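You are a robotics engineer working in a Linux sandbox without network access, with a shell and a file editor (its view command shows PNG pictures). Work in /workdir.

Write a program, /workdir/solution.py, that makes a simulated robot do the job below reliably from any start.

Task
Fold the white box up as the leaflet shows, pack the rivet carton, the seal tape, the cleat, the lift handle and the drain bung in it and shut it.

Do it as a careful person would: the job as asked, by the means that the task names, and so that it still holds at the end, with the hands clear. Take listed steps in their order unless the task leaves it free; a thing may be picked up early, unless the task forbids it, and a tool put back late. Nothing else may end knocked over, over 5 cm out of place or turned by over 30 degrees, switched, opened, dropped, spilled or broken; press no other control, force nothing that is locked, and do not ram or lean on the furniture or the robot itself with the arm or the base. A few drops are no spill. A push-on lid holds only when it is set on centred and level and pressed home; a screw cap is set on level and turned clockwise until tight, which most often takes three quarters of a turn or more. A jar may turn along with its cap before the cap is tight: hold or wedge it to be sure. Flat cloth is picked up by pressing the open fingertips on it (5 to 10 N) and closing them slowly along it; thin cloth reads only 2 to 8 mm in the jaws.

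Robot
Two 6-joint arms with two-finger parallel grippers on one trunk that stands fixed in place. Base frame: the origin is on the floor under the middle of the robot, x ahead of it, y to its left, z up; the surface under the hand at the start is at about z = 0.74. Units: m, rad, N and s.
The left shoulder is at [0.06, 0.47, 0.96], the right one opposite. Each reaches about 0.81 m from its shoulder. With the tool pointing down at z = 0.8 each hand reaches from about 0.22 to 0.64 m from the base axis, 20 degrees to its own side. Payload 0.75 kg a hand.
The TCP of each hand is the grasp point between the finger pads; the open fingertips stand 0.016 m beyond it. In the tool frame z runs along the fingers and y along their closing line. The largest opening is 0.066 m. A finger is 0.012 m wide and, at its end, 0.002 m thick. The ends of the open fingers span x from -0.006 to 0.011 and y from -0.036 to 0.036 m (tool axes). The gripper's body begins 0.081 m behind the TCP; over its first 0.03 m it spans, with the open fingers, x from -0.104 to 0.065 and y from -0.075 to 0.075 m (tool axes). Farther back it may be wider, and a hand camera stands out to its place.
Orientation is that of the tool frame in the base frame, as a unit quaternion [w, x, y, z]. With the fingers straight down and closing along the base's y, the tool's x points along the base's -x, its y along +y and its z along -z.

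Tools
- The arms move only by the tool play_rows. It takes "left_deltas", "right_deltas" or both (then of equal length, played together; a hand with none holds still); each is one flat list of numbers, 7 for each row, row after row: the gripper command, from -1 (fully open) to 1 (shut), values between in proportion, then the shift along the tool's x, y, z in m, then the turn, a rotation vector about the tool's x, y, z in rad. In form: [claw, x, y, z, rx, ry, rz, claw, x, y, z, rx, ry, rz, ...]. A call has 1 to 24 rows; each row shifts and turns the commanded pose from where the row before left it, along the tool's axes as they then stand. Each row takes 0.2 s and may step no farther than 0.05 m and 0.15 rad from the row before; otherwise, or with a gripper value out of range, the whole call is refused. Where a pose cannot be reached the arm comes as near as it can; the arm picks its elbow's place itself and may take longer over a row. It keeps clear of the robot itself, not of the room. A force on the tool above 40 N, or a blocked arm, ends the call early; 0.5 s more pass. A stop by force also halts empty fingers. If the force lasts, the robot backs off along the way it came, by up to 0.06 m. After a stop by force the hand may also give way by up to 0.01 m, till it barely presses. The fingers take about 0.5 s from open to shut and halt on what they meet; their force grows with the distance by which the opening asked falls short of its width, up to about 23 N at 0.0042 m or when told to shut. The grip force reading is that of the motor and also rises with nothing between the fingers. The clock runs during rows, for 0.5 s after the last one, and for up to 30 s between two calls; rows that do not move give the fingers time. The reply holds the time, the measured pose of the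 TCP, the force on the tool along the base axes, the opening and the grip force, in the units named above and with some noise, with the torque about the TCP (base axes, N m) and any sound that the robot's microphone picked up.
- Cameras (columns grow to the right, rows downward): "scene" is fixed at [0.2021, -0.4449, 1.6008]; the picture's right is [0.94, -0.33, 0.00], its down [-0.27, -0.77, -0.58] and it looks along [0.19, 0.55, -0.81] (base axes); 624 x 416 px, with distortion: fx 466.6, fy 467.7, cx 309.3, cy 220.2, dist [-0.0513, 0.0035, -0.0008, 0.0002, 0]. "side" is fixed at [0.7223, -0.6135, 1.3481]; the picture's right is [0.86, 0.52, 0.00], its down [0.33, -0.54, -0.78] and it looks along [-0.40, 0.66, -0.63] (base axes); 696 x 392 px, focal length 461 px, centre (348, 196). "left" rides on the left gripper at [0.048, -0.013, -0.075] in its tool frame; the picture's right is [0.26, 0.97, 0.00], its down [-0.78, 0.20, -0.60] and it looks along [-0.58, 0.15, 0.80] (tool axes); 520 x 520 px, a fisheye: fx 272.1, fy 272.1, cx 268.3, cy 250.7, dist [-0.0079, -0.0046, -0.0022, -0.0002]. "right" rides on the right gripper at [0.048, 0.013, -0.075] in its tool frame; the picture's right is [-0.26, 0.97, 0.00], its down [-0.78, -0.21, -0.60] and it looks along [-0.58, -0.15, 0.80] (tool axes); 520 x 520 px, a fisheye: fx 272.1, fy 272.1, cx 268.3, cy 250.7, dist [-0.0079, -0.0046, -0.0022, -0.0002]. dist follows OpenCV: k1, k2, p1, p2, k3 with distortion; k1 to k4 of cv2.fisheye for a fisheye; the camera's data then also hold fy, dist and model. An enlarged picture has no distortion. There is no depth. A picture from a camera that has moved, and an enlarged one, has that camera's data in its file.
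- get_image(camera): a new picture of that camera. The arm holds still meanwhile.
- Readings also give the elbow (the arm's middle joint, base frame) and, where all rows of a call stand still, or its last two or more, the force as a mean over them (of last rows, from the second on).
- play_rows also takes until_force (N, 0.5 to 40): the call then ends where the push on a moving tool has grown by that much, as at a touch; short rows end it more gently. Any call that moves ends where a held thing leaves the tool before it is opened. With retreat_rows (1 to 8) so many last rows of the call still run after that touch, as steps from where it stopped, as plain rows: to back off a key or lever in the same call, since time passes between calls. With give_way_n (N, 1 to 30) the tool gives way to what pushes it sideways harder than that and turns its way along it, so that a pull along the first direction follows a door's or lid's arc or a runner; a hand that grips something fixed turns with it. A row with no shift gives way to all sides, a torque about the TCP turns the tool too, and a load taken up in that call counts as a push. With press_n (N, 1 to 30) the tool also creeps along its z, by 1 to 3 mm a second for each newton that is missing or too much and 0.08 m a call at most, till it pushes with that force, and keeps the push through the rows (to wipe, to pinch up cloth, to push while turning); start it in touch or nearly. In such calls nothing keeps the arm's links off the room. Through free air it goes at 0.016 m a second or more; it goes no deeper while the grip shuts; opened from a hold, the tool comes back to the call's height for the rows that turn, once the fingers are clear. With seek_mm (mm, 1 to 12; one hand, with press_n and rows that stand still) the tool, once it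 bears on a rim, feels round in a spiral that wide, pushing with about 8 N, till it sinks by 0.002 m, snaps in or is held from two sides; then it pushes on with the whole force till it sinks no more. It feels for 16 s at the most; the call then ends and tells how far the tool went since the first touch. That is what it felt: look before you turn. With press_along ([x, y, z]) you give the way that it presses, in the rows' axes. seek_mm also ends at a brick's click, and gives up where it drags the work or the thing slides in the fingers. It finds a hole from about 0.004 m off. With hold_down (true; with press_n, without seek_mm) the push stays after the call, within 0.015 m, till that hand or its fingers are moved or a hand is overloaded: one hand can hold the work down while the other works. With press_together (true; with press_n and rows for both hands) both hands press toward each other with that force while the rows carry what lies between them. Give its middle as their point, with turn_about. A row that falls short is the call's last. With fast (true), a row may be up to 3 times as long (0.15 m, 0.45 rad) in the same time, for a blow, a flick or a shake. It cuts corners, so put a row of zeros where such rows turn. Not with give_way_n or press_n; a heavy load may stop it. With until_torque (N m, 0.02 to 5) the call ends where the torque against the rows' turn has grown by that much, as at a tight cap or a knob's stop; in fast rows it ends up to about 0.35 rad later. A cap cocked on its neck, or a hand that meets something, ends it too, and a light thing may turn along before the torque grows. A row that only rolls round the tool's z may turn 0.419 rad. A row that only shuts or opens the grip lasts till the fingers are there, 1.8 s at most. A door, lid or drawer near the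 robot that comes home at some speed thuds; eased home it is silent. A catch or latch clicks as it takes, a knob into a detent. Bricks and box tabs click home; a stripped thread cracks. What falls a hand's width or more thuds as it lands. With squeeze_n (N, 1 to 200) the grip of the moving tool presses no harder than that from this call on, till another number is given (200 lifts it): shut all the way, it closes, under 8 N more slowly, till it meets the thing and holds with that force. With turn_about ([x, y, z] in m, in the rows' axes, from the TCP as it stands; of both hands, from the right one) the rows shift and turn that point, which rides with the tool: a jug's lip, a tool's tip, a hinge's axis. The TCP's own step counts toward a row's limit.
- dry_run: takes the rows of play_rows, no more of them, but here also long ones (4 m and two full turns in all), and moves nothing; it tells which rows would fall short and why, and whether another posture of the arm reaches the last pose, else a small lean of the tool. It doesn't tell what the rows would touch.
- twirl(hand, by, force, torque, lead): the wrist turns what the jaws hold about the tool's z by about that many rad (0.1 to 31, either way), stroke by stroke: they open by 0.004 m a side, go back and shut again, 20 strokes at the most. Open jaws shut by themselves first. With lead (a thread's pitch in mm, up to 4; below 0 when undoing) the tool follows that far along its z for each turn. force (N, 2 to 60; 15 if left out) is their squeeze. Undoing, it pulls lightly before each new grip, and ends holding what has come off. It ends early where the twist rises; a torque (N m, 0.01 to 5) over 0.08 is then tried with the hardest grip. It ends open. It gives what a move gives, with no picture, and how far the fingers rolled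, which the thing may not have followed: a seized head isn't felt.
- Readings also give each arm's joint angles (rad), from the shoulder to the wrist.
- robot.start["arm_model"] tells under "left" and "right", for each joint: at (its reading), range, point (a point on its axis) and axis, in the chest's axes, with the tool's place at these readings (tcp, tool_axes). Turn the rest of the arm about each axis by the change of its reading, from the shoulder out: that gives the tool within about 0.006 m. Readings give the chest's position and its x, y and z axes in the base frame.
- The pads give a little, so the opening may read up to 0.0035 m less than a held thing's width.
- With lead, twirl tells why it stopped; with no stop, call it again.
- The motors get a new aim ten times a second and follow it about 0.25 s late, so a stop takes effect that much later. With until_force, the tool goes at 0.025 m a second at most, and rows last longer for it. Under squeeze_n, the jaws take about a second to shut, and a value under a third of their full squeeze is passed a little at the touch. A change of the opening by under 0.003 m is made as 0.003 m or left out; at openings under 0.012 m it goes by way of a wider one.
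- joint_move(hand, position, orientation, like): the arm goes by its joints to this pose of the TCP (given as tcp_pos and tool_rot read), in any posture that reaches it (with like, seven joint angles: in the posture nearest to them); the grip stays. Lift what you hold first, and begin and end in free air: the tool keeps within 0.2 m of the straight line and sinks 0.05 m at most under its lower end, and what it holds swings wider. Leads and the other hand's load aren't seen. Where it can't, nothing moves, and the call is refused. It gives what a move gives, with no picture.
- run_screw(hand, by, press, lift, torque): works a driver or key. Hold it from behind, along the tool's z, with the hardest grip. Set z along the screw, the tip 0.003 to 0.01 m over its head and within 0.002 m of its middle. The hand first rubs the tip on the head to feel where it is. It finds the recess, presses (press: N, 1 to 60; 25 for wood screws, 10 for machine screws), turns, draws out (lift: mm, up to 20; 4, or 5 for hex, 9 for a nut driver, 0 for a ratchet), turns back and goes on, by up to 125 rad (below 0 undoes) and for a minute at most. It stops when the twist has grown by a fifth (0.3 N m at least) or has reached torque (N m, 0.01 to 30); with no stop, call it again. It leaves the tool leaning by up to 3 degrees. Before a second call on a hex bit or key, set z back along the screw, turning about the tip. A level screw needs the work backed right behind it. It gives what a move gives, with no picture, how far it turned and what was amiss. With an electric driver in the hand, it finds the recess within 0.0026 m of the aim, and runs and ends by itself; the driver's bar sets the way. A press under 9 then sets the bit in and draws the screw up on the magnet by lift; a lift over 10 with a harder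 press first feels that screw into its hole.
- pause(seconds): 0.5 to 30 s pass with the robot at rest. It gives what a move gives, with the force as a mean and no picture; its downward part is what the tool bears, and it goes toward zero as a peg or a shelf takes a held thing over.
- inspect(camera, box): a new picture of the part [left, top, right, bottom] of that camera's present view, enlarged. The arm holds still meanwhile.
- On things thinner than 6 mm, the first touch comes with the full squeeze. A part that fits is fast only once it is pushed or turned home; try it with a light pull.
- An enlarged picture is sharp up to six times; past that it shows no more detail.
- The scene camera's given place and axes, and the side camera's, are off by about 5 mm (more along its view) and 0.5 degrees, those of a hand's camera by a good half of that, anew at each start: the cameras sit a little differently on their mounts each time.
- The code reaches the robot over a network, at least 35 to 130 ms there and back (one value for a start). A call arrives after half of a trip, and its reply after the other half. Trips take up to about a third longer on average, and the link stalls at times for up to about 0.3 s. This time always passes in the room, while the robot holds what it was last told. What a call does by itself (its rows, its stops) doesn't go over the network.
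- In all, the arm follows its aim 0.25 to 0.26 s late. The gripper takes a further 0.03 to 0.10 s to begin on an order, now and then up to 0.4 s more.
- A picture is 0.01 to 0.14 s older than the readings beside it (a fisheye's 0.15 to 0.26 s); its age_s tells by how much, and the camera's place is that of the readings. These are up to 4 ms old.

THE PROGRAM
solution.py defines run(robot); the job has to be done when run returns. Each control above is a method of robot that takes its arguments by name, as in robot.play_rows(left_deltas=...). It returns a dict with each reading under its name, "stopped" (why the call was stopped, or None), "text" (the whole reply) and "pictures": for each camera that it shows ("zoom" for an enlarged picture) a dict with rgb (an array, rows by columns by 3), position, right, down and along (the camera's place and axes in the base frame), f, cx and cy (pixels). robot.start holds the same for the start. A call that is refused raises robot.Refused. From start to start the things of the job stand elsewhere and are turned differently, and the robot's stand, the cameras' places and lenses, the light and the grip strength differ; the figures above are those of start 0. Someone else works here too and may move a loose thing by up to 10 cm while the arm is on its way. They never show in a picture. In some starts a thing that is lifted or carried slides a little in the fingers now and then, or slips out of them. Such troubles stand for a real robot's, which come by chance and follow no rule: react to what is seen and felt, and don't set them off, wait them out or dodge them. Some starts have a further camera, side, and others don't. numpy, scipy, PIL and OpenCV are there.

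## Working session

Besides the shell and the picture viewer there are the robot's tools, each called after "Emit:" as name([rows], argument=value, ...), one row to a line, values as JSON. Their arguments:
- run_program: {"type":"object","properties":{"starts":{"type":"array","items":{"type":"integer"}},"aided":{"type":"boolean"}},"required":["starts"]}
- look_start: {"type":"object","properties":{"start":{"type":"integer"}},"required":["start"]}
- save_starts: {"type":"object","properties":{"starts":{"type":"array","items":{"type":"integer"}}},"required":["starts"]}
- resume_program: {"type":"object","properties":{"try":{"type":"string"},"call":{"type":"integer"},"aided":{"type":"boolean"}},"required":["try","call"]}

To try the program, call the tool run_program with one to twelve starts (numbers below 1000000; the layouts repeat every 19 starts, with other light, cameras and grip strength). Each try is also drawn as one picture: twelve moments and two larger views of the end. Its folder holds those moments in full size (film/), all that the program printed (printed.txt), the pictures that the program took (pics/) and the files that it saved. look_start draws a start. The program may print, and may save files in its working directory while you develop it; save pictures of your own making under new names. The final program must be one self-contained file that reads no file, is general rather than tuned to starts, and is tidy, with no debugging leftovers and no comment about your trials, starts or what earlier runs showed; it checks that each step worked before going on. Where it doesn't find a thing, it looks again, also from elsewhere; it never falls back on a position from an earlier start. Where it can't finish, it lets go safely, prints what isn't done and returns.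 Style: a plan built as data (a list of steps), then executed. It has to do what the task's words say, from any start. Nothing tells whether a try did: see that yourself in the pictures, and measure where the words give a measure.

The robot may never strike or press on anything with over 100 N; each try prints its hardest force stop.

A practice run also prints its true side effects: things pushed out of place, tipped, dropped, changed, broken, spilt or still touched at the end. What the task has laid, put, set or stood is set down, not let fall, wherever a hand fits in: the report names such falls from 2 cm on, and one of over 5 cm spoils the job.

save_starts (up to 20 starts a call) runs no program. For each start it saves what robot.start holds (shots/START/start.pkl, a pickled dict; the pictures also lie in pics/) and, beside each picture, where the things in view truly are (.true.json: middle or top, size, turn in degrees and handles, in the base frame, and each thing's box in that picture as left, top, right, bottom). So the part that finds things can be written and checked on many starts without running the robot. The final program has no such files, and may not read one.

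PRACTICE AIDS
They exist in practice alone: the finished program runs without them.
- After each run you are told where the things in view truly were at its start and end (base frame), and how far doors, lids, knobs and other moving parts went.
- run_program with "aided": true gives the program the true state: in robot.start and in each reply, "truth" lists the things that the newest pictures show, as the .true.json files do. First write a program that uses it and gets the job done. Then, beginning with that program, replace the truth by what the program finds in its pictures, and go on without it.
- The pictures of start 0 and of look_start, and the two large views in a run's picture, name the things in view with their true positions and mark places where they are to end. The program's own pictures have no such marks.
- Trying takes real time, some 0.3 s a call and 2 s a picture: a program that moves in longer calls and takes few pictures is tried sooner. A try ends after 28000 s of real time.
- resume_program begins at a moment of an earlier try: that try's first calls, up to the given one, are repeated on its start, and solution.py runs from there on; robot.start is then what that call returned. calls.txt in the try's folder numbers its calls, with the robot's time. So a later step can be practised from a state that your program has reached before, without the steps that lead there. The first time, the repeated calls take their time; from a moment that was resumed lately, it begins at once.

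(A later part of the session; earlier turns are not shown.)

Emit:
run_program(starts=[23,44,65,107,148,206], aided=true)

```text
start 23: the program ran to its end; ended at 1272 s after 693 calls; force stops 0; side effects: none; picture: runs/076_start23/film.png
truly, at the start (base frame, m): white box middle [0.484, 0.214, 0.741], turned 4.0 degrees; rivet carton middle [0.32, -0.048, 0.75], turned 129.0 degrees; white box inside top [0.484, 0.215, 0.743], turned 4.0 degrees; seal tape middle [0.55, -0.033, 0.749], turned 18.0 degrees; cleat middle [0.442, -0.042, 0.749], turned 28.0 degrees; lift handle middle [0.537, -0.129, 0.75], turned 99.0 degrees; drain bung middle [0.435, -0.125, 0.75], turned -22.0 degrees; lamp rocker middle [0.37, -0.23, 0.759], turned -87.0 degrees; lamp rocker middle [0.37, -0.286, 0.759], turned -94.0 degrees; voltmeter middle [0.455, -0.245, 0.754], turned -86.0 degrees; white box left front ear middle [0.365, 0.103, 0.741], turned to -0.0 degrees (shut 90.0, open 0.0); white box inner wall middle [0.495, 0.057, 0.741], turned to -0.0 degrees (shut 90.0, open 0.0); lamp rocker middle [0.37, -0.342, 0.759], turned -88.0 degrees; cube relay middle [0.53, -0.255, 0.758], turned -85.0 degrees; power outlet barrel middle [0.455, -0.32, 0.76], turned -90.0 degrees; white box left side middle [0.358, 0.205, 0.741], turned to 0.0 degrees (shut 90.0, open 0.0)
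truly, at the end (base frame, m): white box middle [0.346, 0.127, 0.741], turned -3.0 degrees; rivet carton middle [0.378, 0.139, 0.753], turned 87.0 degrees; white box inside top [0.346, 0.129, 0.743], turned -3.0 degrees; seal tape middle [0.326, 0.11, 0.752], turned 50.0 degrees; cleat middle [0.283, 0.133, 0.752], turned 88.0 degrees; lift handle middle [0.412, 0.125, 0.753], turned -92.0 degrees; drain bung middle [0.435, -0.125, 0.75], turned -22.0 degrees; lamp rocker middle [0.37, -0.23, 0.759], turned -87.0 degrees; voltmeter middle [0.455, -0.245, 0.754], turned -86.0 degrees; cube relay middle [0.53, -0.255, 0.758], turned -85.0 degrees; white box lid flap middle [0.356, 0.352, 0.877], turned to 65.6 degrees (shut 90.0, open 0.0); white box right front ear middle [0.414, 0.051, 0.766], turned to 89.6 degrees (shut 90.0, open 0.0); lamp rocker middle [0.37, -0.286, 0.759], turned -94.0 degrees; white box wall top middle [0.342, 0.054, 0.791], turned to 81.3 degrees (shut 90.0, open 0.0); white box front wall middle [0.342, 0.051, 0.766], turned to 89.5 degrees (shut 90.0, open 0.0); power outlet barrel middle [0.455, -0.32, 0.76], turned -90.0 degrees
truly, parts that move: white box left front ear turns from 90 (shut) to 0 (open) degrees: -0 at the start, -38.2 to 153.5 on the way, 89.6 at the end; white box inner wall turns from 90 (shut) to 0 (open) degrees: -0 at the start, -0 to 109.7 on the way, 97.7 at the end; white box left side turns from 90 (shut) to 0 (open) degrees: 0 at the start, 0 to 151.4 on the way, 89.4 at the end; white box left lid wing turns from 90 (shut) to 0 (open) degrees: 0 at the start, 0 to 165.9 on the way, 94.9 at the end; white box left back ear turns from 90 (shut) to 0 (open) degrees: 0 at the start, -38.6 to 154.1 on the way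, 85.7 at the end; white box back wall turns from 90 (shut) to 0 (open) degrees: -0 at the start, -1 to 38.5 on the way, 37.4 at the end; white box lid turns from 90 (shut) to 0 (open) degrees: 0 at the start, -7.2 to 12.9 on the way, -0.4 at the end; white box lid flap turns from 90 (shut) to 0 (open) degrees: 0 at the start, -10.9 to 117.6 on the way, 65.6 at the end

start 44: the program ran to its end; ended at 1020 s after 586 calls; force stops 0; side effects: none; picture: runs/076_start44/film.png
truly, at the start (base frame, m): white box middle [0.401, 0.099, 0.741], turned 8.0 degrees; rivet carton middle [0.508, -0.193, 0.75], turned 93.0 degrees; white box inside top [0.401, 0.1, 0.743], turned 8.0 degrees; seal tape middle [0.632, -0.188, 0.749], turned -16.0 degrees; cleat middle [0.434, -0.168, 0.749], turned -54.0 degrees; lift handle middle [0.326, -0.335, 0.75], turned -167.0 degrees; drain bung middle [0.341, -0.163, 0.75], turned -19.0 degrees; lamp rocker middle [0.37, -0.43, 0.759], turned -87.0 degrees; lamp rocker middle [0.37, -0.486, 0.759], turned -94.0 degrees; voltmeter middle [0.455, -0.445, 0.754], turned -86.0 degrees; white box left side middle [0.276, 0.082, 0.741], turned to 0.0 degrees (shut 90.0, open 0.0); white box left front ear middle [0.29, -0.02, 0.741], turned to -0.0 degrees (shut 90.0, open 0.0); lamp rocker middle [0.37, -0.542, 0.759], turned -88.0 degrees; white box front wall middle [0.414, -0.002, 0.741], turned to -0.0 degrees (shut 90.0, open 0.0); white box left back ear middle [0.263, 0.182, 0.741], turned to 0.0 degrees (shut 90.0, open 0.0); power outlet barrel middle [0.455, -0.52, 0.76], turned -90.0 degrees
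truly, at the end (base frame, m): white box middle [0.374, 0.064, 0.741], turned -7.0 degrees; rivet carton middle [0.408, 0.064, 0.753], turned 83.0 degrees; white box inside top [0.374, 0.066, 0.743], turned -7.0 degrees; seal tape middle [0.349, 0.043, 0.752], turned 1.0 degrees; cleat middle [0.314, 0.077, 0.752], turned 85.0 degrees; lift handle middle [0.441, 0.059, 0.753], turned 81.0 degrees; drain bung middle [0.359, 0.105, 0.753], turned -96.0 degrees; lamp rocker middle [0.37, -0.43, 0.759], turned -87.0 degrees; lamp rocker middle [0.37, -0.486, 0.759], turned -94.0 degrees; lamp rocker middle [0.37, -0.542, 0.759], turned -88.0 degrees; voltmeter middle [0.455, -0.445, 0.754], turned -86.0 degrees; horn rocker middle [0.37, -0.598, 0.759], turned -92.0 degrees; power outlet barrel middle [0.455, -0.52, 0.76], turned -90.0 degrees; cube relay middle [0.53, -0.455, 0.758], turned -85.0 degrees; main switch grip middle [0.455, -0.588, 0.756], turned -96.0 degrees; cube relay middle [0.53, -0.521, 0.758], turned -93.0 degrees
truly, parts that move: white box left side turns from 90 (shut) to 0 (open) degrees: 0 at the start, 0 to 151.5 on the way, 89.9 at the end; white box left front ear turns from 90 (shut) to 0 (open) degrees: -0 at the start, -38.7 to 154.5 on the way, 89.6 at the end; white box front wall turns from 90 (shut) to 0 (open) degrees: -0 at the start, -1.3 to 90.6 on the way, 89.5 at the end; white box left back ear turns from 90 (shut) to 0 (open) degrees: 0 at the start, -39.1 to 155 on the way, 89.4 at the end; white box lid flap turns from 90 (shut) to 0 (open) degrees: 0 at the start, -11.5 to 116.6 on the way, 85.4 at the end; white box left lid wing turns from 90 (shut) to 0 (open) degrees: 0 at the start, 0 to 165.4 on the way, 94.7 at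 the end; white box lid turns from 90 (shut) to 0 (open) degrees: 0 at the start, -6.4 to 94.4 on the way, 94.4 at the end; white box back wall turns from 90 (shut) to 0 (open) degrees: -0 at the start, -1 to 90.5 on the way, 87.6 at the end

start 65: the program ran to its end; ended at 1173 s after 644 calls; force stops 0; side effects: none; picture: runs/076_start65/film.png
truly, at the start (base frame, m): white box middle [0.414, 0.066, 0.741], turned -7.0 degrees; rivet carton middle [0.511, -0.313, 0.75], turned 100.0 degrees; white box inside top [0.415, 0.068, 0.743], turned -7.0 degrees; seal tape middle [0.511, -0.202, 0.749], turned 89.0 degrees; cleat middle [0.635, -0.118, 0.749], turned 175.0 degrees; lift handle middle [0.582, -0.198, 0.75], turned 102.0 degrees; drain bung middle [0.419, -0.19, 0.75], turned 17.0 degrees; lamp rocker middle [0.37, -0.38, 0.759], turned -87.0 degrees; voltmeter middle [0.455, -0.395, 0.754], turned -86.0 degrees; lamp rocker middle [0.37, -0.436, 0.759], turned -94.0 degrees; cube relay middle [0.53, -0.405, 0.758], turned -85.0 degrees; power outlet barrel middle [0.455, -0.47, 0.76], turned -90.0 degrees; lamp rocker middle [0.37, -0.492, 0.759], turned -88.0 degrees; cube relay middle [0.53, -0.471, 0.758], turned -93.0 degrees; main switch grip middle [0.455, -0.538, 0.756], turned -96.0 degrees; horn rocker middle [0.37, -0.548, 0.759], turned -92.0 degrees
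truly, at the end (base frame, m): white box middle [0.331, 0.123, 0.741], turned 10.0 degrees; rivet carton middle [0.364, 0.14, 0.753], turned 100.0 degrees; white box inside top [0.331, 0.125, 0.743], turned 10.0 degrees; seal tape middle [0.316, 0.097, 0.752], turned -179.0 degrees; cleat middle [0.271, 0.112, 0.752], turned -81.0 degrees; lift handle middle [0.414, 0.142, 0.75], turned -79.0 degrees; drain bung middle [0.308, 0.16, 0.753], turned -80.0 degrees; lamp rocker middle [0.37, -0.38, 0.759], turned -87.0 degrees; lamp rocker middle [0.37, -0.436, 0.759], turned -94.0 degrees; lamp rocker middle [0.37, -0.492, 0.759], turned -88.0 degrees; horn rocker middle [0.37, -0.548, 0.759], turned -92.0 degrees; voltmeter middle [0.455, -0.395, 0.754], turned -86.0 degrees; power outlet barrel middle [0.455, -0.47, 0.76], turned -90.0 degrees; main switch grip middle [0.455, -0.538, 0.756], turned -96.0 degrees; cube relay middle [0.53, -0.405, 0.758], turned -85.0 degrees; white box back wall middle [0.318, 0.2, 0.766], turned to 87.5 degrees (shut 90.0, open 0.0)
truly, parts that move: white box left lid wing turns from 90 (shut) to 0 (open) degrees: 0 at the start, 0 to 165.2 on the way, 94.2 at the end; white box lid flap turns from 90 (shut) to 0 (open) degrees: 0 at the start, -13.5 to 117.7 on the way, 86 at the end; white box back wall turns from 90 (shut) to 0 (open) degrees: -0 at the start, -1 to 90.6 on the way, 87.5 at the end; white box left back ear turns from 90 (shut) to 0 (open) degrees: 0 at the start, -29.9 to 154.9 on the way, 89.4 at the end; white box lid turns from 90 (shut) to 0 (open) degrees: 0 at the start, -7.5 to 93.7 on the way, 93.7 at the end; white box left side turns from 90 (shut) to 0 (open) degrees: 0 at the start, 0 to 148.9 on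 the way, 89.7 at the end; white box right back ear turns from 90 (shut) to 0 (open) degrees: 0 at the start, -28.5 to 153.8 on the way, 89.4 at the end; white box right lid wing turns from 90 (shut) to 0 (open) degrees: 0 at the start, -0.1 to 165.5 on the way, 91.2 at the end

start 107: the program ran to its end; ended at 606 s after 357 calls; force stops 0; side effects: none; picture: runs/076_start107/film.png
truly, at the start (base frame, m): white box middle [0.414, 0.212, 0.741], turned 1.0 degrees; rivet carton middle [0.304, -0.219, 0.75], turned -29.0 degrees; white box inside top [0.414, 0.214, 0.743], turned 1.0 degrees; seal tape middle [0.539, -0.081, 0.749], turned -146.0 degrees; cleat middle [0.554, -0.271, 0.749], turned 38.0 degrees; lift handle middle [0.353, -0.049, 0.75], turned 119.0 degrees; drain bung middle [0.443, -0.11, 0.75], turned -19.0 degrees; lamp rocker middle [0.37, -0.33, 0.759], turned -87.0 degrees; white box left front ear middle [0.29, 0.107, 0.741], turned to -0.0 degrees (shut 90.0, open 0.0); white box front wall middle [0.416, 0.111, 0.741], turned to -0.0 degrees (shut 90.0, open 0.0); white box wall top middle [0.417, 0.083, 0.741], turned to -0.0 degrees (shut 90.0, open 0.0); white box inner wall middle [0.418, 0.056, 0.741], turned to -0.0 degrees (shut 90.0, open 0.0); voltmeter middle [0.455, -0.345, 0.754], turned -86.0 degrees; white box left side middle [0.288, 0.21, 0.741], turned to 0.0 degrees (shut 90.0, open 0.0); lamp rocker middle [0.37, -0.386, 0.759], turned -94.0 degrees; cube relay middle [0.53, -0.355, 0.758], turned -85.0 degrees
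truly, at the end (base frame, m): white box middle [0.344, 0.11, 0.742], turned 9.0 degrees; rivet carton middle [0.304, -0.219, 0.75], turned -29.0 degrees; white box inside top [0.343, 0.111, 0.743], turned 9.0 degrees; seal tape middle [0.539, -0.081, 0.749], turned -146.0 degrees; cleat middle [0.554, -0.271, 0.749], turned 38.0 degrees; lift handle middle [0.353, -0.049, 0.75], turned 119.0 degrees; drain bung middle [0.443, -0.11, 0.75], turned -19.0 degrees; white box front wall middle [0.358, 0.015, 0.757], turned to 40.4 degrees (shut 90.0, open 0.0); white box inner wall middle [0.359, 0.014, 0.798], turned to 35.8 degrees (shut 90.0, open 0.0); white box wall top middle [0.361, -0.003, 0.777], turned to 55.7 degrees (shut 90.0, open 0.0); white box left front ear middle [0.282, 0.024, 0.768], turned to 85.2 degrees (shut 90.0, open 0.0); white box right front ear middle [0.429, 0.047, 0.768], turned to 86.0 degrees (shut 90.0, open 0.0); white box left side middle [0.242, 0.094, 0.766], turned to 85.8 degrees (shut 90.0, open 0.0); white box right side middle [0.446, 0.125, 0.766], turned to 85.4 degrees (shut 90.0, open 0.0); white box left back ear middle [0.257, 0.172, 0.768], turned to 85.6 degrees (shut 90.0, open 0.0); white box right back ear middle [0.407, 0.196, 0.768], turned to 84.2 degrees (shut 90.0, open 0.0)
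truly, parts that move: white box left front ear turns from 90 (shut) to 0 (open) degrees: -0 at the start, -30.7 to 151.9 on the way, 85.2 at the end; white box front wall turns from 90 (shut) to 0 (open) degrees: -0 at the start, -3.1 to 90.9 on the way, 40.4 at the end; white box wall top turns from 90 (shut) to 0 (open) degrees: -0 at the start, -0.1 to 97.3 on the way, 55.7 at the end; white box inner wall turns from 90 (shut) to 0 (open) degrees: -0 at the start, -0 to 69.5 on the way, 35.8 at the end; white box left side turns from 90 (shut) to 0 (open) degrees: 0 at the start, 0 to 149.3 on the way, 85.8 at the end; white box left lid wing turns from 90 (shut) to 0 (open) degrees: 0 at the start, 0 to 0.1 on the way, 0.1 at the end; white box left back ear turns from 90 (shut) to 0 (open) degrees: 0 at the start, -31.1 to 154.3 on the way, 85.6 at the end; white box back wall turns from 90 (shut) to 0 (open) degrees: -0 at the start, -1.1 to 4.6 on the way, -0.1 at the end

start 148: the program ran to its end; ended at 941 s after 548 calls; force stops 0; side effects: none; picture: runs/076_start148/film.png
truly, at the start (base frame, m): white box middle [0.329, 0.251, 0.741], turned 28.0 degrees; rivet carton middle [0.441, -0.058, 0.75], turned -123.0 degrees; white box inside top [0.328, 0.252, 0.743], turned 28.0 degrees; seal tape middle [0.401, -0.154, 0.749], turned -178.0 degrees; cleat middle [0.583, -0.077, 0.749], turned 124.0 degrees; lift handle middle [0.279, -0.141, 0.75], turned -32.0 degrees; drain bung middle [0.281, -0.037, 0.75], turned 15.0 degrees; spare fuse block middle [0.39, -0.925, 0.746], turned -90.0 degrees; leaflet middle [0.669, -0.65, 0.873], turned -90.0 degrees; white box front wall middle [0.376, 0.161, 0.741], turned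 to -0.0 degrees (shut 90.0, open 0.0); white box wall top middle [0.389, 0.136, 0.741], turned to -0.0 degrees (shut 90.0, open 0.0); white box inner wall middle [0.401, 0.112, 0.741], turned to -0.0 degrees (shut 90.0, open 0.0); white box right front ear middle [0.488, 0.219, 0.741], turned to -0.0 degrees (shut 90.0, open 0.0); white box right side middle [0.44, 0.309, 0.741], turned to 0.0 degrees (shut 90.0, open 0.0); leaflet middle [0.617, 0.235, 0.873], turned -85.0 degrees; white box left front ear middle [0.265, 0.101, 0.741], turned to -0.0 degrees (shut 90.0, open 0.0)
truly, at the end (base frame, m): white box middle [0.346, 0.103, 0.741], turned -10.0 degrees; white box inside top [0.346, 0.105, 0.743], turned -10.0 degrees; lift handle middle [0.412, 0.09, 0.753], turned -100.0 degrees; lamp rocker middle [0.32, -0.392, 0.759], turned -88.0 degrees; horn rocker middle [0.32, -0.448, 0.759], turned -92.0 degrees; lamp rocker middle [0.32, -0.336, 0.759], turned -94.0 degrees; lamp rocker middle [0.32, -0.28, 0.759], turned -87.0 degrees; power outlet barrel middle [0.405, -0.37, 0.76], turned -90.0 degrees; main switch grip middle [0.405, -0.438, 0.756], turned -96.0 degrees; voltmeter middle [0.405, -0.295, 0.754], turned -86.0 degrees; cube relay middle [0.48, -0.371, 0.758], turned -93.0 degrees; cube relay middle [0.48, -0.305, 0.758], turned -85.0 degrees; white box left back ear middle [0.286, 0.188, 0.766], turned to 89.4 degrees (shut 90.0, open 0.0); white box back wall middle [0.359, 0.18, 0.766], turned to 87.5 degrees (shut 90.0, open 0.0); white box left lid wing middle [0.252, 0.124, 0.77], turned to 94.3 degrees (shut 90.0, open 0.0); white box left side middle [0.246, 0.121, 0.766], turned to 89.7 degrees (shut 90.0, open 0.0)
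truly, parts that move: white box front wall turns from 90 (shut) to 0 (open) degrees: -0 at the start, -2.7 to 90.5 on the way, 89.5 at the end; white box wall top turns from 90 (shut) to 0 (open) degrees: -0 at the start, -0.1 to 97.3 on the way, 81.7 at the end; white box inner wall turns from 90 (shut) to 0 (open) degrees: -0 at the start, -0 to 110.7 on the way, 97.4 at the end; white box right front ear turns from 90 (shut) to 0 (open) degrees: -0 at the start, -34.4 to 154.1 on the way, 89.6 at the end; white box right side turns from 90 (shut) to 0 (open) degrees: 0 at the start, 0 to 150.3 on the way, 89.7 at the end; white box left front ear turns from 90 (shut) to 0 (open) degrees: -0 at the start, -33.8 to 152.8 on the way, 89.6 at the end; white box lid turns from 90 (shut) to 0 (open) degrees: -0 at the start, -7.3 to 93.7 on the way, 93.7 at the end; white box back wall turns from 90 (shut) to 0 (open) degrees: -0 at the start, -1 to 90.5 on the way, 87.5 at the end

start 206: the program ran to its end; ended at 1074 s after 627 calls; force stops 0; side effects: none; picture: runs/076_start206/film.png
truly, at the start (base frame, m): white box middle [0.38, 0.1, 0.741], turned -15.0 degrees; rivet carton middle [0.636, -0.178, 0.75], turned 83.0 degrees; white box inside top [0.38, 0.101, 0.743], turned -15.0 degrees; seal tape middle [0.312, -0.163, 0.749], turned -89.0 degrees; cleat middle [0.502, -0.126, 0.749], turned 120.0 degrees; lift handle middle [0.607, -0.09, 0.75], turned 157.0 degrees; drain bung middle [0.421, -0.116, 0.75], turned 7.0 degrees; lamp rocker middle [0.37, -0.33, 0.759], turned -87.0 degrees; voltmeter middle [0.455, -0.345, 0.754], turned -86.0 degrees; lamp rocker middle [0.37, -0.386, 0.759], turned -94.0 degrees;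 white box front wall middle [0.354, 0.002, 0.741], turned to -0.0 degrees (shut 90.0, open 0.0); cube relay middle [0.53, -0.355, 0.758], turned -85.0 degrees; white box left side middle [0.258, 0.132, 0.741], turned to 0.0 degrees (shut 90.0, open 0.0); white box wall top middle [0.347, -0.025, 0.741], turned to -0.0 degrees (shut 90.0, open 0.0); power outlet barrel middle [0.455, -0.42, 0.76], turned -90.0 degrees; white box left front ear middle [0.232, 0.033, 0.741], turned to -0.0 degrees (shut 90.0, open 0.0)
truly, at the end (base frame, m): white box middle [0.347, 0.077, 0.741], turned -10.0 degrees; white box inside top [0.347, 0.078, 0.743], turned -10.0 degrees; seal tape middle [0.323, 0.057, 0.752], turned -38.0 degrees; cleat middle [0.283, 0.087, 0.752], turned 81.0 degrees; lift handle middle [0.41, 0.064, 0.753], turned -100.0 degrees; drain bung middle [0.336, 0.109, 0.753], turned 81.0 degrees; lamp rocker middle [0.37, -0.386, 0.759], turned -94.0 degrees; lamp rocker middle [0.37, -0.442, 0.759], turned -88.0 degrees; lamp rocker middle [0.37, -0.33, 0.759], turned -87.0 degrees; horn rocker middle [0.37, -0.498, 0.759], turned -92.0 degrees; power outlet barrel middle [0.455, -0.42, 0.76], turned -90.0 degrees; voltmeter middle [0.455, -0.345, 0.754], turned -86.0 degrees; main switch grip middle [0.455, -0.488, 0.756], turned -96.0 degrees; cube relay middle [0.53, -0.421, 0.758], turned -93.0 degrees; cube relay middle [0.53, -0.355, 0.758], turned -85.0 degrees; white box left back ear middle [0.286, 0.162, 0.766], turned to 89.4 degrees (shut 90.0, open 0.0)
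truly, parts that move: white box front wall turns from 90 (shut) to 0 (open) degrees: -0 at the start, -1.2 to 90.7 on the way, 89.5 at the end; white box left side turns from 90 (shut) to 0 (open) degrees: 0 at the start, 0 to 151.3 on the way, 89.9 at the end; white box wall top turns from 90 (shut) to 0 (open) degrees: -0 at the start, -0.2 to 97.2 on the way, 81.8 at the end; white box left front ear turns from 90 (shut) to 0 (open) degrees: -0 at the start, -37.9 to 154.8 on the way, 89.6 at the end; white box left lid wing turns from 90 (shut) to 0 (open) degrees: 0 at the start, 0 to 162.2 on the way, 92.6 at the end; white box lid flap turns from 90 (shut) to 0 (open) degrees: 0 at the start, -10.1 to 116.4 on the way, 86.4 at the end; white box back wall turns from 90 (shut) to 0 (open) degrees: -0 at the start, -1 to 90.5 on the way, 87.5 at the end; white box lid turns from 90 (shut) to 0 (open) degrees: 0 at the start, -7.3 to 93.3 on the way, 93.3 at the end
```

```bash
cd /workdir && cat > dev/t.sh <<'EOF'
# t.sh RUNPREFIX : troubles only
for d in runs/$1*; do echo "# ${d#runs/} $(grep '== snap' $d/out.txt | tail -2 | head -1 | cut -c9-)"; grep -E "TROUBLE|Error|File|\?\?|!!" $d/out.txt | grep -v "click\|(left hand): the held thing left" | grep -vE "\(-[0-6], " | sed -E 's/^ *//; s/ +/ /g; s/\(the readings.*//' | cut -c1-${W:-140}; done
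EOF
bash dev/t.sh 076; W=140 bash dev/p.sh 076_start65 440 | grep -vE "take|shut \|" | head -40
```

```text
# 076_start107 280 roll the inner wall over t=492.2
TROUBLE 269 roll the inner wall over - the double wall did not shut ['roll_front']
# 076_start148 548 take the hands away t=941.3
!! call 405 ['stopped in row 4 (right hand): the held thing left the tool; the commanded pose is now the measured one'] stopped in row 4 (ri
TROUBLE 533 shut the lid - the lid does not stay shut ['shut_box']
# 076_start206 627 take the hands away t=1074.3
TROUBLE 409 crease the near wing - the wing does not stay square ['crease_wing']
!! call 479 ['stopped in row 4 (right hand): the held thing left the tool; the commanded pose is now the measured one'] stopped in row 4 (ri
# 076_start23 523 pack the lift handle t=887.0
?? call 132 (-7, 'the other arm', 7) fold_side>raise_side
?? call 138 (-7, 'the other arm', 1) fold_side>raise_side
TROUBLE 572 pack the drain bung - the drain bung could not be held ['pack']
TROUBLE 632 pack the drain bung - the drain bung could not be held ['pack']
TROUBLE 692 pack the drain bung - the drain bung could not be held ['pack']
# 076_start44 586 take the hands away t=1019.9
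TROUBLE 69 fold the far side up - the side did not come off the table ['fold_side', 'start_side']
TROUBLE 97 fold the far side up - the side did not come off the table ['fold_side', 'start_side']
# 076_start65 644 take the hands away t=1173.2
?? call 14 (-20, 'left joints', 21) survey>tour
?? call 16 (-16, 'left joints', 0) survey>tour
TROUBLE 71 fold the far side up - the side did not come off the table ['fold_side', 'start_side']
TROUBLE 476 pack the cleat - the box is not seen where it should be ['pack', 'shift', 'watch']
?? call 516 (-23, 'right deck', 0) pack>shift
TROUBLE 515 pack the cleat - no room (right deck) ['pack', 'shift']
seen 447 259/406 off[5 0]-0
451 drop | r [-21.4 -18.9 7.5] e[1.6 1.9 0.7] F[-0.7 -5.1 4.7] g46.4
== 452 pack the seal tape
plan right (180, -32, 25) False
thing 454 cleat 0.89 off[0 2]0 tilt 0
463 drop | r [331.4 -172.7 8.9] e[2. 2.6 2.9] F[-6.1 -5.5 3.4] g17.1
plan right (180, -32, 0) True
thing 466 cleat 0.92 off[1 -1]0 tilt 0
seen 476 50/470 off[-58 4]1 fbe=86(90)
TROUBLE 476 pack the cleat - the box is not seen where it should be ['pack', 'shift', 'watch']
pic 477 off[-78 37]3
seen 489 442/763 off[4 -1]0 fbe=86(90)
place -17 > 5 [330. 121. 11.] ['6 right deck@0']
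seen 498 399/634 off[4 -1]-0 fbe=86(90)
plan right (180, -32, 0) True
thing 501 cleat 0.93 off[2 0]1 tilt 0
seen 512 227/372 off[3 0]-0
?? call 516 (-23, 'right deck', 0) pack>shift
TROUBLE 515 pack the cleat - no room (right deck) ['pack', 'shift']
pic 516 off[3 0]-0
seen 528 484/815 off[3 0]-0 fbe=86(90)
place -24 > 5 [330. 121. 11.] ['6 right deck@0']
seen 537 411/628 off[5 -1]-0 fbe=86(90)
plan right (180, -32, 0) True
thing 540 cleat 0.93 off[2 0]1 tilt 0
seen 551 252/395 off[5 -1]-0
555 drop | r [-61.9 9.6 12.8] e[1.1 3.9 3.9] F[-3.3 -4.8 2.2] g17.1
== 556 pack the cleat
plan right (180, 0, 0) False
thing 559 lift handle 0.90 off[4 1]0 tilt 0
568 drop | r [112.9 -194.8 5.4] e[2.4 2.9 -0.6] F[-0.2 -0.7 0.9] g4.9
plan left (180, -32, 0) True
thing 572 lift handle 0.86 off[4 1]0 tilt 0
seen 583 359/587 off[4 -1]0 fbe=86(90)
587 drop | l [65.9 4.8 21.2] e[-0.1 -1.5 10.4] F[-2.2 5.9 11.1] g6.8
== 588 pack the lift handle
plan right (0, 32, 0) True
thing 591 drain bung 0.30 off[3 0]0 tilt 11
seen 601 247/420 off[5 0]0 fbe=86(90)
605 drop | r [-16.4 47.9 10.7] e[4.6 2.3 1.8] F[-3.8 -5. 1.2] g18.6
```

```bash
cd /workdir && W=170 bash dev/p.sh 076_start107 235 | head -26; echo; W=100 bash dev/p.sh 076_start23 523 | head -5; echo;  W=140 bash dev/p.sh 076_start148 395 | head -8; W=140 bash dev/p.sh 076_start148 525 | head -8; python3 dev/mont.py 4 400 $(ls runs/076_start107/p{259,260,261,262,263,264,265,266,267,268,269,270}_* runs/076_start23/p52[5-7]* runs/076_start65/p{582,583,591}_* 2>/dev/null)
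```

```text
seen 241 731/900 front~50 off[-3 -2]-1 front=49 inner=1 top=1
== 241 raise the front wall
place -120 > 4 [375. 114. 13.] ['6 right joints@4', '7 right joints@1']
seen 250 784/1002 off[-5 0]-1
seen 256 686/836 off[-5 -1]-1
258 rolled | r [-4. -68.3 7.5] e[-4. 1.6 -4.7] F[-3.5 -1.3 4.9] g36.3
pic 259 off[-4 -1]-1 ffe=90 front=89 inner=56 near=90 nfe=90 top=97
266 tilted | r [-2.8 -70.8 15.8] e[0.2 2.8 2.9] F[3.9 7.8 5.7] g40.1
pic 267 off[-5 -12]-1 tilt 3 far=88 inner=60 top=76
268 shut | r [-3.4 -72.1 14.6] e[-0.4 1.5 1.7] F[4.4 8.4 5.9] g39.1
pic 269 off[-6 -13]-1 tilt 2 inner=70 top=67
TROUBLE 269 roll the inner wall over - the double wall did not shut ['roll_front']
pic 270 off[-6 -13]-1 tilt 2
seen 280 827/1334 front~114 top~3 inner~1 off[-4 1]-1 ffe=86 front=52(114) inner=36(1) nfe=85 top=56(3)
== 280 roll the inner wall over
284 ridge | l [-0.9 -68.5 54. ] e[-0.9 1.5 0.6] F[-0.5 -0.1 16.2] g39.9
pic 285 off[-4 0]-1 front=42 inner=49 top=74
287 ridge | l [-56.3 -66.3 52.8] e[-1.3 3.7 -0.6] F[-0.5 2.2 19.8] g39.9
pic 288 off[-6 1]-1 ffe=90 front=34 nfe=89
291 ridge | l [44.6 -69.1 48.3] e[-5.4 0.9 -5.1] F[0.2 -1.9 14.2] g39.5
pic 292 off[-7 2]-1 tilt 2 ffe=85 front=40 inner=36 near=86 nfe=85 top=56
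296 ridge | l [-7.2 -52.1 23.2] e[-7.2 17.9 -30.1] F[-0.4 1.5 1.4] g39.9
pic 297 off[-7 2]-1
TROUBLE 297 press the tabs home - the tabs did not click ['lock_front']
pic 298 off[-7 2]-1
seen 309 852/1402 off[-4 0]-0 front=40(115) inner=36(1) top=56(3)

== 523 pack the lift handle
plan right (180, 32, 0) True
thing 527 drain bung 0.05 off[0 0]-13 tilt 11
thing 530 drain bung 0.89 off[-2 -3]-1 tilt 11
plan right (180, 32, 0) True

seen 396 399/633 off[-1 0]0
place 0 > 2 [346. 100. -9.] ['4 right joints@0', '14 right joints@0', '12 right deck@0', '0 right joints@0', '1 right joints@0']
== 397 bring the tray near the things
plan right (0, -24, 0) True
thing 399 rivet carton 0.89 off[-2 -1]0 tilt 0
403 take | r [123.7 -134.1 6.4] e[1.5 3.3 1.2] F[-1.7 -3.6 1.8] g55.1
404 shut | r [123.5 -133.8 6.2] e[1.3 3.6 0.9] F[-2.7 -3.8 1.8] g37.6
!! call 405 LEFT r4
seen 533 165/427 back~80 lid~86 flap~57 off[-1 0]0 back=88(80) flap=86(57) lid=94(86) nbe=89
TROUBLE 533 shut the lid - the lid does not stay shut ['shut_box']
pic 534 off[-1 0]0
seen 546 252/459 back~87 lid~91 flap~45 off[2 0]0 back=88 flap=86(45) lid=94
== 546 shut the lid
== 548 take the hands away
== 548 end
```

View /workdir/pics/a.png

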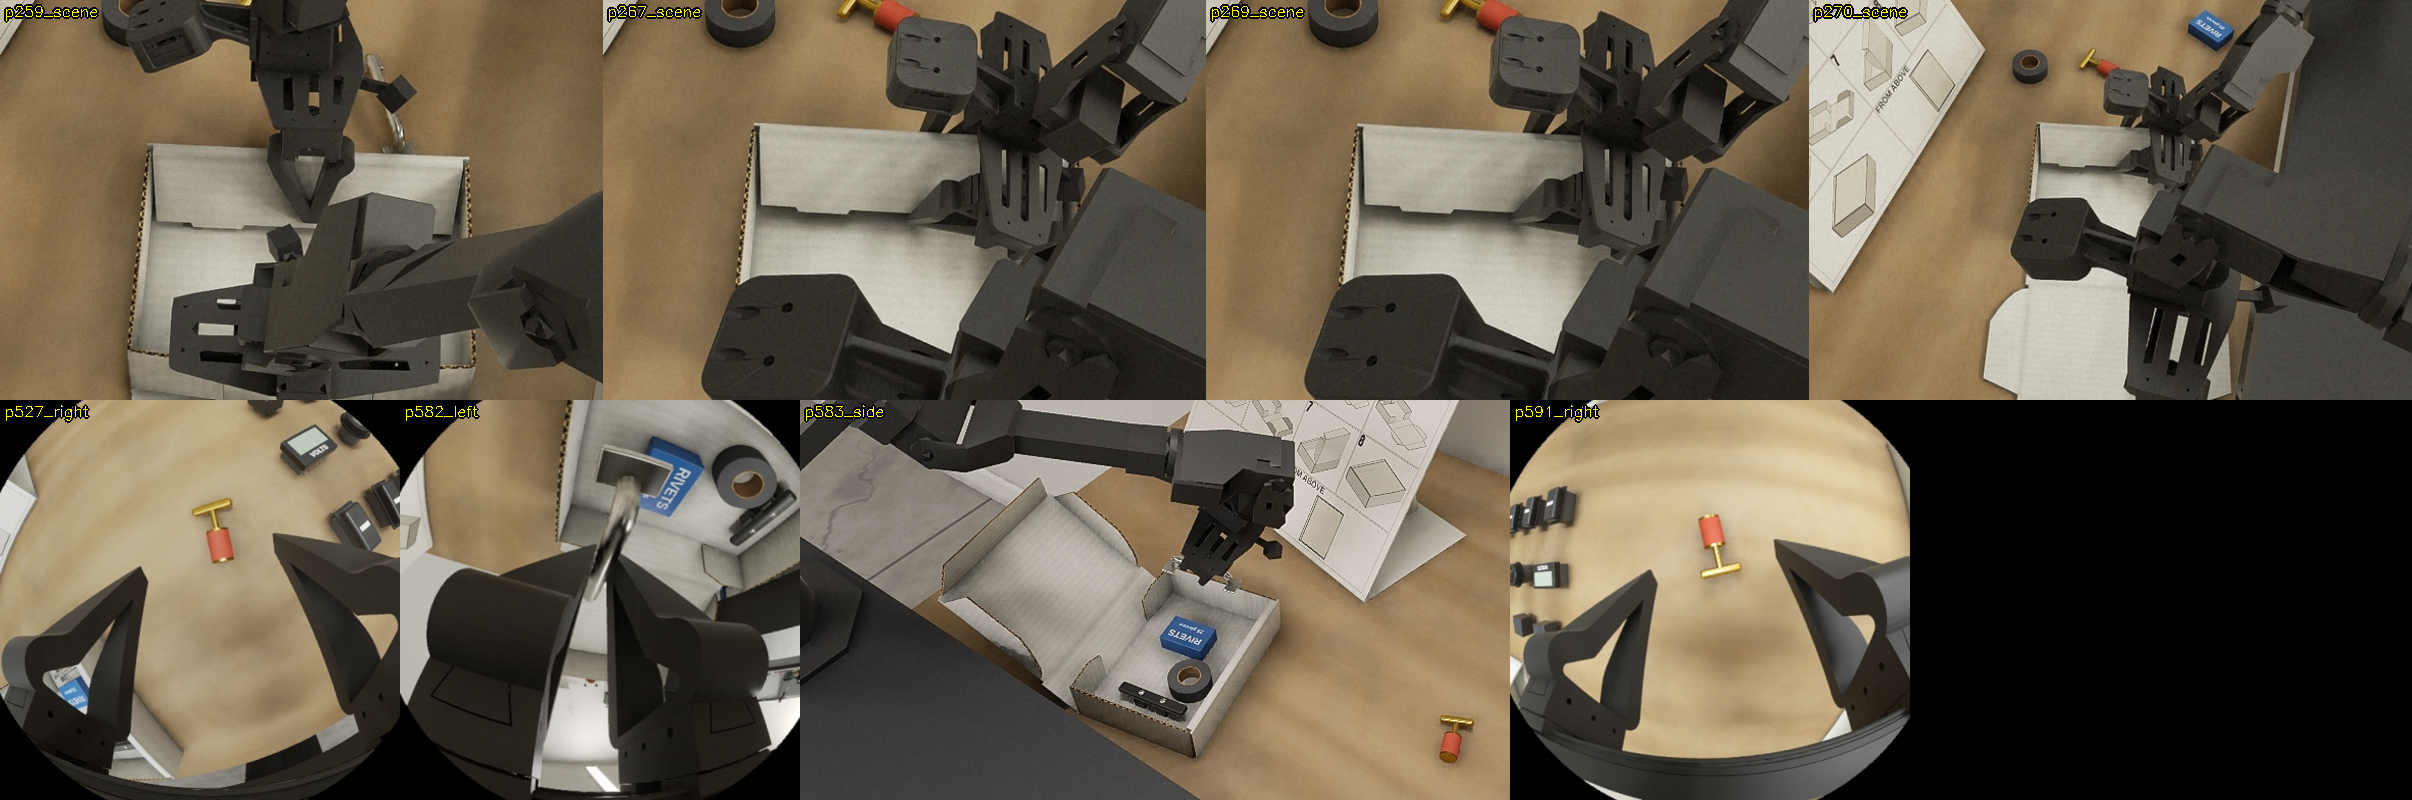

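```bash
cd /workdir && W=140 bash dev/p.sh 076_start148 405 | head -6; W=140 bash dev/p.sh 076_start206 477 | head -6; for r in 074_start1 074_start3 074_start10 076_start23 076_start44 076_start65 076_start148 076_start206; do grep -A1 -E "rolled|tilted" runs/$r/out.txt | sed -E 's/ +/ /g; s/(ffe|nfe|near|far)=[0-9]+ ?//g' | tr '\n' ' ' | cut -c1-260; echo; done; sed -n '/^def wall_roll/,/^def grip/p;/^def wall_pinch/,/^def pitched/p;/^def roll_path/,/^def ridge/p;/^def at(/,/^def resting/p' dev/moves.py; python3 - <<'EOF'
import cv2,numpy as np
ims=[cv2.imread(f'/workdir/runs/076_start107/p{n}_scene.jpg') for n in (259,267,269)]
h,w=ims[0].shape[:2]
cv2.imwrite('/workdir/pics/a.png',np.hstack([cv2.resize(i[int(.2*h):int(.7*h),int(.35*w):int(.8*w)],None,fx=480/(.45*w),fy=480/(.45*w),interpolation=cv2.INTER_CUBIC) for i in ims]))
EOF
```

```text
!! call 405 LEFT r4
405 drop | r [121.7 -137.4 90.9] e[-0.5 0. 0.6] F[-1.3 -0.3 -0.3] g1.9
thing 408 rivet carton 0.92 off[-1 0]0 tilt 0
plan right (0, -24, 0) True
thing 410 rivet carton 0.82 off[-2 -3]-1 tilt 0
414 take | r [124.8 -136.1 5.6] e[1.2 -0.8 0.3] F[-3.8 -2.9 1.8] g55.9
477 take | r [340.3 -204.5 9.4] e[0.2 -0.2 2.8] F[-5.4 -5.5 1.4] g66.0
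478 shut | r [341.9 -204.7 9.5] e[1.9 -0.4 3. ] F[-5.5 -5.4 3. ] g55.4
!! call 479 LEFT r4
479 drop | r [339.7 -206.3 94.3] e[-0.4 -2. 2.7] F[1.7 1.9 0.3] g28.1
thing 482 rivet carton 0.81 off[-1 -3]3 tilt 0
plan right (270, -40, 0) False
235 rolled | r [ 0.6 -70.7 9.4] e[ 0.6 -0.8 -2.8] F[-0.9 -1.1 5.2] g37.2  pic 236 off[-4 -1]0 front=89 inner=59 top=97 241 tilted | r [ -3.7 -73.1 14.4] e[-0.7 0.5 1.5] F[ 1.8 9.5 -1.1] g37.4  pic 242 off[ -7 -13]-2 tilt 2 inner=51 

240 rolled | r [ -2. -70.4 6.5] e[-2. -0.5 -5.7] F[-4.5 -2.7 5.5] g36.4  pic 241 off[ 2 -2]0 front=89 inner=59 top=97 246 tilted | r [ -3.3 -73.6 14. ] e[-0.3 -0. 1.1] F[ 5.1 8.5 -1.3] g37.2  pic 247 off[ -1 -13]-1 tilt 1 inner=51 

306 rolled | r [ -3.6 -69.1 9.1] e[-3.6 0.9 -3.1] F[-2.6 -2.2 4.8] g37.2  pic 307 off[-2 1]0 front=89 inner=56 top=98 313 tilted | r [ -3.3 -74.3 12. ] e[-0.3 -0.7 -0.9] F[ 1.7 4.8 -1.8] g37.0  pic 314 off[ -3 -10]0 inner=52 

264 rolled | r [ -6.4 -69. 5.5] e[-6.4 0.9 -6.7] F[-3. -2.6 4.7] g36.5  pic 265 off[ 0 -4]-1 front=89 inner=57 top=97 271 tilted | r [ -3.3 -72.3 13.3] e[-0.3 1.3 0.4] F[1. 4.4 0.9] g37.5  pic 272 off[ 0 -14]-1 tilt 1 inner=53 top=93 

303 rolled | r [ -5.5 -67.9 6.4] e[-5.5 2. -5.8] F[-3.2 -2.6 6.1] g36.7  pic 304 off[ 4 -1]-0 front=89 inner=57 top=97 309 tilted | r [ -4.5 -73.2 11.9] e[-1.5 0.4 -1. ] F[ 1.7 5.5 -0.1] g36.7  pic 310 off[ 2 -8]1  

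272 rolled | r [ -2.8 -69.9 6.6] e[-2.8 0.1 -5.6] F[-2.6 -1.7 5.5] g37.2  pic 273 off[ 5 -1]0 front=89 inner=58 top=97 277 tilted | r [ -2.5 -73.7 14.2] e[ 0.5 -0.1 1.3] F[2.5 2.9 0.9] g34.2  pic 278 off[ 3 -10]-1 tilt 1 top=93 

237 rolled | r [ 0.5 -71.2 6.8] e[ 0.5 -1.3 -5.4] F[-2.4 -1.3 4.4] g37.4  pic 238 off[0 2]-0 front=89 inner=61 top=97 243 tilted | r [ -2.9 -73.8 13.9] e[ 0.1 -0.2 1. ] F[ 3.4 7.9 -0.5] g37.0  pic 244 off[ -3 -11]-2 tilt 2 inner=55 top=92 

273 rolled | r [ -6.7 -71.6 5.8] e[-6.7 -1.7 -6.4] F[-2.5 -1.9 5.4] g37.0  pic 274 off[ 2 -1]-1 front=89 inner=61 top=97 279 tilted | r [ -3.8 -74.2 11.4] e[-0.8 -0.6 -1.5] F[ 0.3 3.4 -0.1] g35.0  pic 280 off[ 2 -10]0  

def at(box, place, z, camera, gap, push=(0, 0, 0), finger=None):
    """A goal in the box's axes (mm); with finger, the place is that of the fingertip lying towards that heading."""
    turn, r = rz(box.yaw), aim(z, x=level(camera) if np.isscalar(camera) else camera)
    p = np.array(place, float)
    if finger is not None:
        p -= np.sign(r[:, 1] @ level(finger)) * gap / 2 * r[:, 1]
    return Goal([*box.t[:2, 3], TABLE] + turn @ p / 1000, turn @ r, gap / 1000, turn @ push)


def resting(goal, force):
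def wall_roll(box, angle):
    """The far finger leads the inner wall over the top, through angle in all; the near one stays outside the wall."""
    up, v = polar(6.9, min(angle, 90)) + polar(37, angle) + polar(1.5 + 2.5 * (angle < 60), angle - 90)
    tilt = np.interp(angle, [100, 160], [25, 17])
    gap = min(max(v + np.interp(angle, [90, 180], [18, 8]), 30 * (angle < 90)) / np.cos(np.radians(tilt)), 65)
    push = -UP * np.interp(angle, [40, 90, 150], [0, 5, 8])
    return at(box, (0, -76.5 + v, 50.6 + up), lean(tilt, 90), 180, gap, push, finger=90)


def grip(box, name, u, v, heading, camera, gap=0, above=0):
def wall_pinch(box, tilt, aside, gap):
    """The jaws slantwise over the double wall, so that shutting them lifts the inner wall's foot."""
    z = rx(np.radians(tilt)) @ lean(aside, 0)
    return at(box, (-3, -70 + 0.3 * min(tilt, 0), 7 + 0.1 * aside + 0.2 * abs(tilt)), z, 180, gap)


def pitched(box, degrees):
def roll_path(box):
    """From well behind the leaning front wall till the inner wall hangs down inside."""
    start = max(box["top"] + box["inner"], 0)
    upright = wall_roll(box, start).but(push=(0, 0, 0))
    rising = [upright.but(p=swung(box, "front", upright, a).p) for a in np.linspace(min(box["front"], 60) - 112, -12, 5)]
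    return [rising[0].but(box.t[:3, :3] @ [0, -0.02, 0.028])] + rising + [wall_roll(box, a) for a in np.linspace(start, 155, 11)]


def ridge_press(box, u, tilt, force):
```

View /workdir/pics/a.png

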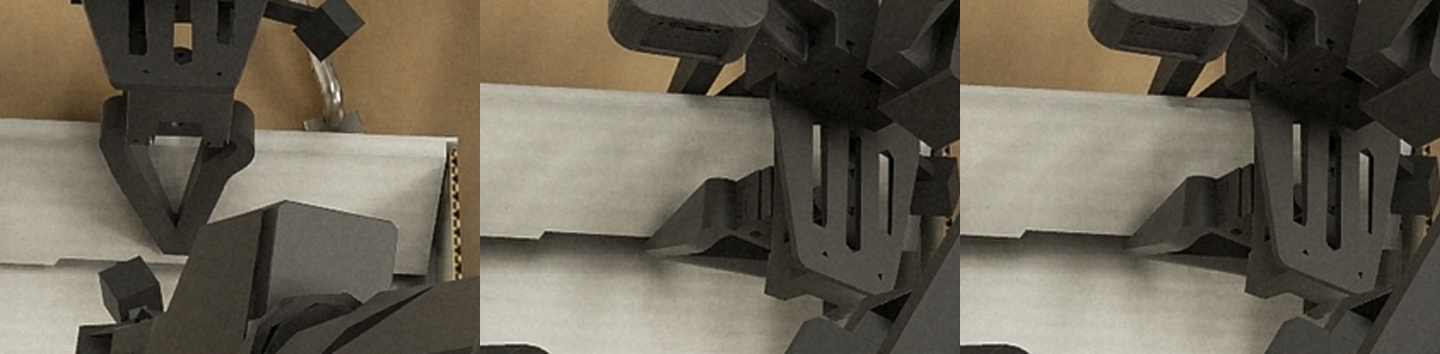

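```bash
cd /workdir && cat > dev/evs.py <<'EOF'
# all close-up sightings again
exec(open('/workdir/dev/vt.py').read())
import sys
which=sys.argv[1]; ims=[]
for d in sorted(d for a in sys.argv[2:] for d in glob.glob(f'/workdir/runs/{a}*')):
    run=d.split('/')[-1]; j=unplain(pickle.loads(zlib.decompress(open(sorted(glob.glob(d+'/snap_*'))[0],'rb').read()))[1]); log={e['n']:e for e in pickle.load(open(d+'/log.pkl','rb'))}
    L=re.findall(r'thing (\d+) ([a-z ]+) (\d\.\d+)',open(d+'/out.txt').read()); out=[]; cnt={}
    for n,name,old in L:
        if which not in name or sum(l[0]==n for l in L)>1 or cnt.get(name,0)>=2: continue
        cnt[name]=cnt.get(name,0)+1
        e=log[int(n)]; v=View(dict(rgb=cv2.imread(glob.glob(f"{d}/p{e['n']:03d}_*")[0])[:,:,::-1].copy(),f=e['f'][0],fy=e['f'][1],cx=e['c'][0],cy=e['c'][1],model=e['model'],dist=e['dist'],right=e['t'][:3,0],down=e['t'][:3,1],along=e['t'][:3,2],position=e['t'][:3,3]),e['name'],e['q']); v.mount=j.rig.cal.mount[v.name]
        T={t['name']:t for t in e.get('truth') or []}
        if name not in T: continue
        th=[Thing(*x) for x in THINGS if x[0]==name][0]; o=Overhead([v]); s,t=th.find(o,T[name]['centre'],0.03)
        out.append(f"{n}:{old}>{s:.2f}/{1000*np.linalg.norm(t[:2,3]-T[name]['centre'][:2]):.0f}")
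        sh=o.views[0][1]
        for c in range(3): sh[c]=v.rgb[...,c].astype(np.float32)
        g=table_grid(T[name]['centre'],0.05,0.001,TABLE+0.01); cs=sorted({p[0] for p in th.parts})
        ims.append(np.vstack([np.dstack([o.share(c,g) for c in (2,1,0)]),255*np.dstack([o.share(c,g) for c in (cs[0],'wood',cs[-1])])]).astype(np.uint8))
    print(run,*out)
sheet(ims,260,12)
EOF
python3 dev/evs.py bung 074 075 076
```

```text
074_start1 469:0.75>0.75/7
074_start10 542:0.79>0.78/4
074_start14
074_start2
074_start3 480:0.84>0.84/0
074_start7
075_start7 504:0.84>0.84/3
076_start107
076_start148 484:0.88>0.88/1
076_start206 576:0.73>0.73/2
076_start23 527:0.05>0.01/5 530:0.89>0.88/4
076_start44 524:0.78>0.77/1 531:0.65>0.64/1
076_start65 591:0.30>0.26/3
```

View /workdir/pics/a.png

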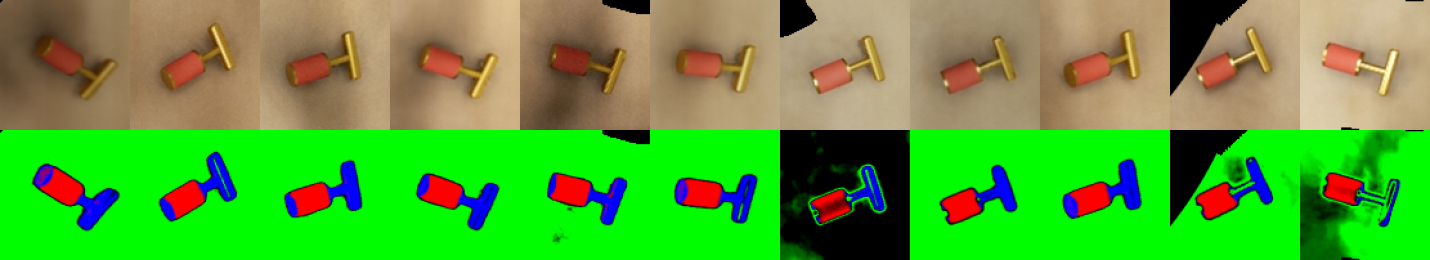

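```bash
cd /workdir && cat > /tmp/e.py <<'EOF'
exec(open('/workdir/dev/ed.py').read())
ed('things','''    warm, flush = (c - np.percentile(c[g > 3], 20) for c in (r - b, r - g))
    brown = (warm > 0.25) & (warm < 1.1) & (flush > 0.06) & (flush < 0.45) & (g > 3.8)
''','''    brown = (r - g > -0.08) & (r - g < 0.6) & (g - b > 0.12) & (g - b < 0.9) & (g > 3.8)
''')
ed('job','loose = {name: (-10, 125) for name in creases}','loose = {name: (-30 if "ear" in name else -4, 100) for name in creases}',
'''            rig.move(speed=0.05, right=roll_path(self.box))
''','''            rig.move(speed=0.05, right=roll_path(self.box))
            self.box = self.box.copy({"front": 52, "top": 56, "inner": 36})
''','''        """Press the wall's top till both tabs have clicked."""
''','''        """Press the wall's top till both tabs have clicked."""
        self.roll_front()
''','''    ("roll the inner wall over", Job.roll_front, (), FRONT),
    ("press the tabs home", Job.lock_front, (), []),
''','''    ("roll the inner wall over", Job.roll_front, (), FRONT),
    ("press the tabs home", Job.lock_front, (), FRONT),
''')
EOF
python3 /tmp/e.py; python3 dev/mk.py all; python3 dev/evs.py '' 074_start1 074_start3 076 | cut -c1-250 & python3 dev/evt.py 055_start11 074_start2 076 | cut -c1-50 > /tmp/o.txt; wait; cat /tmp/o.txt
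```

```text
074_start1 388:0.86>0.91/8 406:0.97>0.96/7 423:0.90>0.88/4 439:0.89>0.88/7 453:0.89>0.90/4 469:0.75>0.75/7
074_start10 455:0.87>0.75/1 470:0.52>0.47/5 487:0.97>0.98/3 505:0.88>0.88/3 523:0.85>0.85/1 542:0.79>0.78/4
074_start14
074_start3 406:0.43>0.42/6 408:0.43>0.43/4 426:0.97>0.96/1 444:0.85>0.82/1 463:0.78>0.78/3 480:0.84>0.84/0
076_start107
076_start148 399:0.89>0.88/2 408:0.92>0.91/1 425:0.97>0.96/3 438:0.64>0.64/1 451:0.94>0.92/1 467:0.72>0.68/2 484:0.88>0.88/1
076_start206 473:0.64>0.63/9 482:0.81>0.78/3 515:0.95>0.95/1 532:0.80>0.77/2 547:0.79>0.78/3 560:0.90>0.89/2 576:0.73>0.73/2
076_start23 428:0.88>0.86/5 447:0.77>0.96/4 475:0.93>0.92/6 492:0.91>0.88/4 507:0.85>0.84/5 527:0.05>0.81/4 530:0.89>0.89/4
076_start44 454:0.90>0.87/4 471:0.79>0.80/3 488:0.87>0.88/3 507:0.62>0.83/3 524:0.78>0.78/1 531:0.65>0.71/1
076_start65 419:0.88>0.85/4 437:0.95>0.95/2 454:0.89>0.89/2 466:0.92>0.91/1 559:0.90>0.93/4 572:0.86>0.86/4 591:0.30>0.40/3
076_start65 0.68/5 0.90/3 0.70/4 0.74/4 0.80/3 | 0
076_start44 0.63/2 0.77/0 0.84/2 0.82/3 0.81/2 | 0
076_start23 0.46/4 0.81/4 0.73/4 0.75/4 0.83/4 | 0
076_start206 0.60/3 0.93/1 0.71/1 0.67/3 0.63/1 | 
076_start148 0.57/1 0.91/2 0.74/2 0.80/1 0.71/2 | 
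076_start107 0.40/6 0.85/7 0.81/6 0.91/5 0.88/6 | 
074_start2 0.65/3 0.91/1 0.81/3 0.78/3 0.59/2 | 0.
055_start11 0.61/2 0.72/3 0.69/2 0.57/2 0.68/0 | 0
```

```bash
cd /workdir && python3 dev/evs.py carton 074_start1 074_start3 076 >/dev/null
```

```text
(no output)
```

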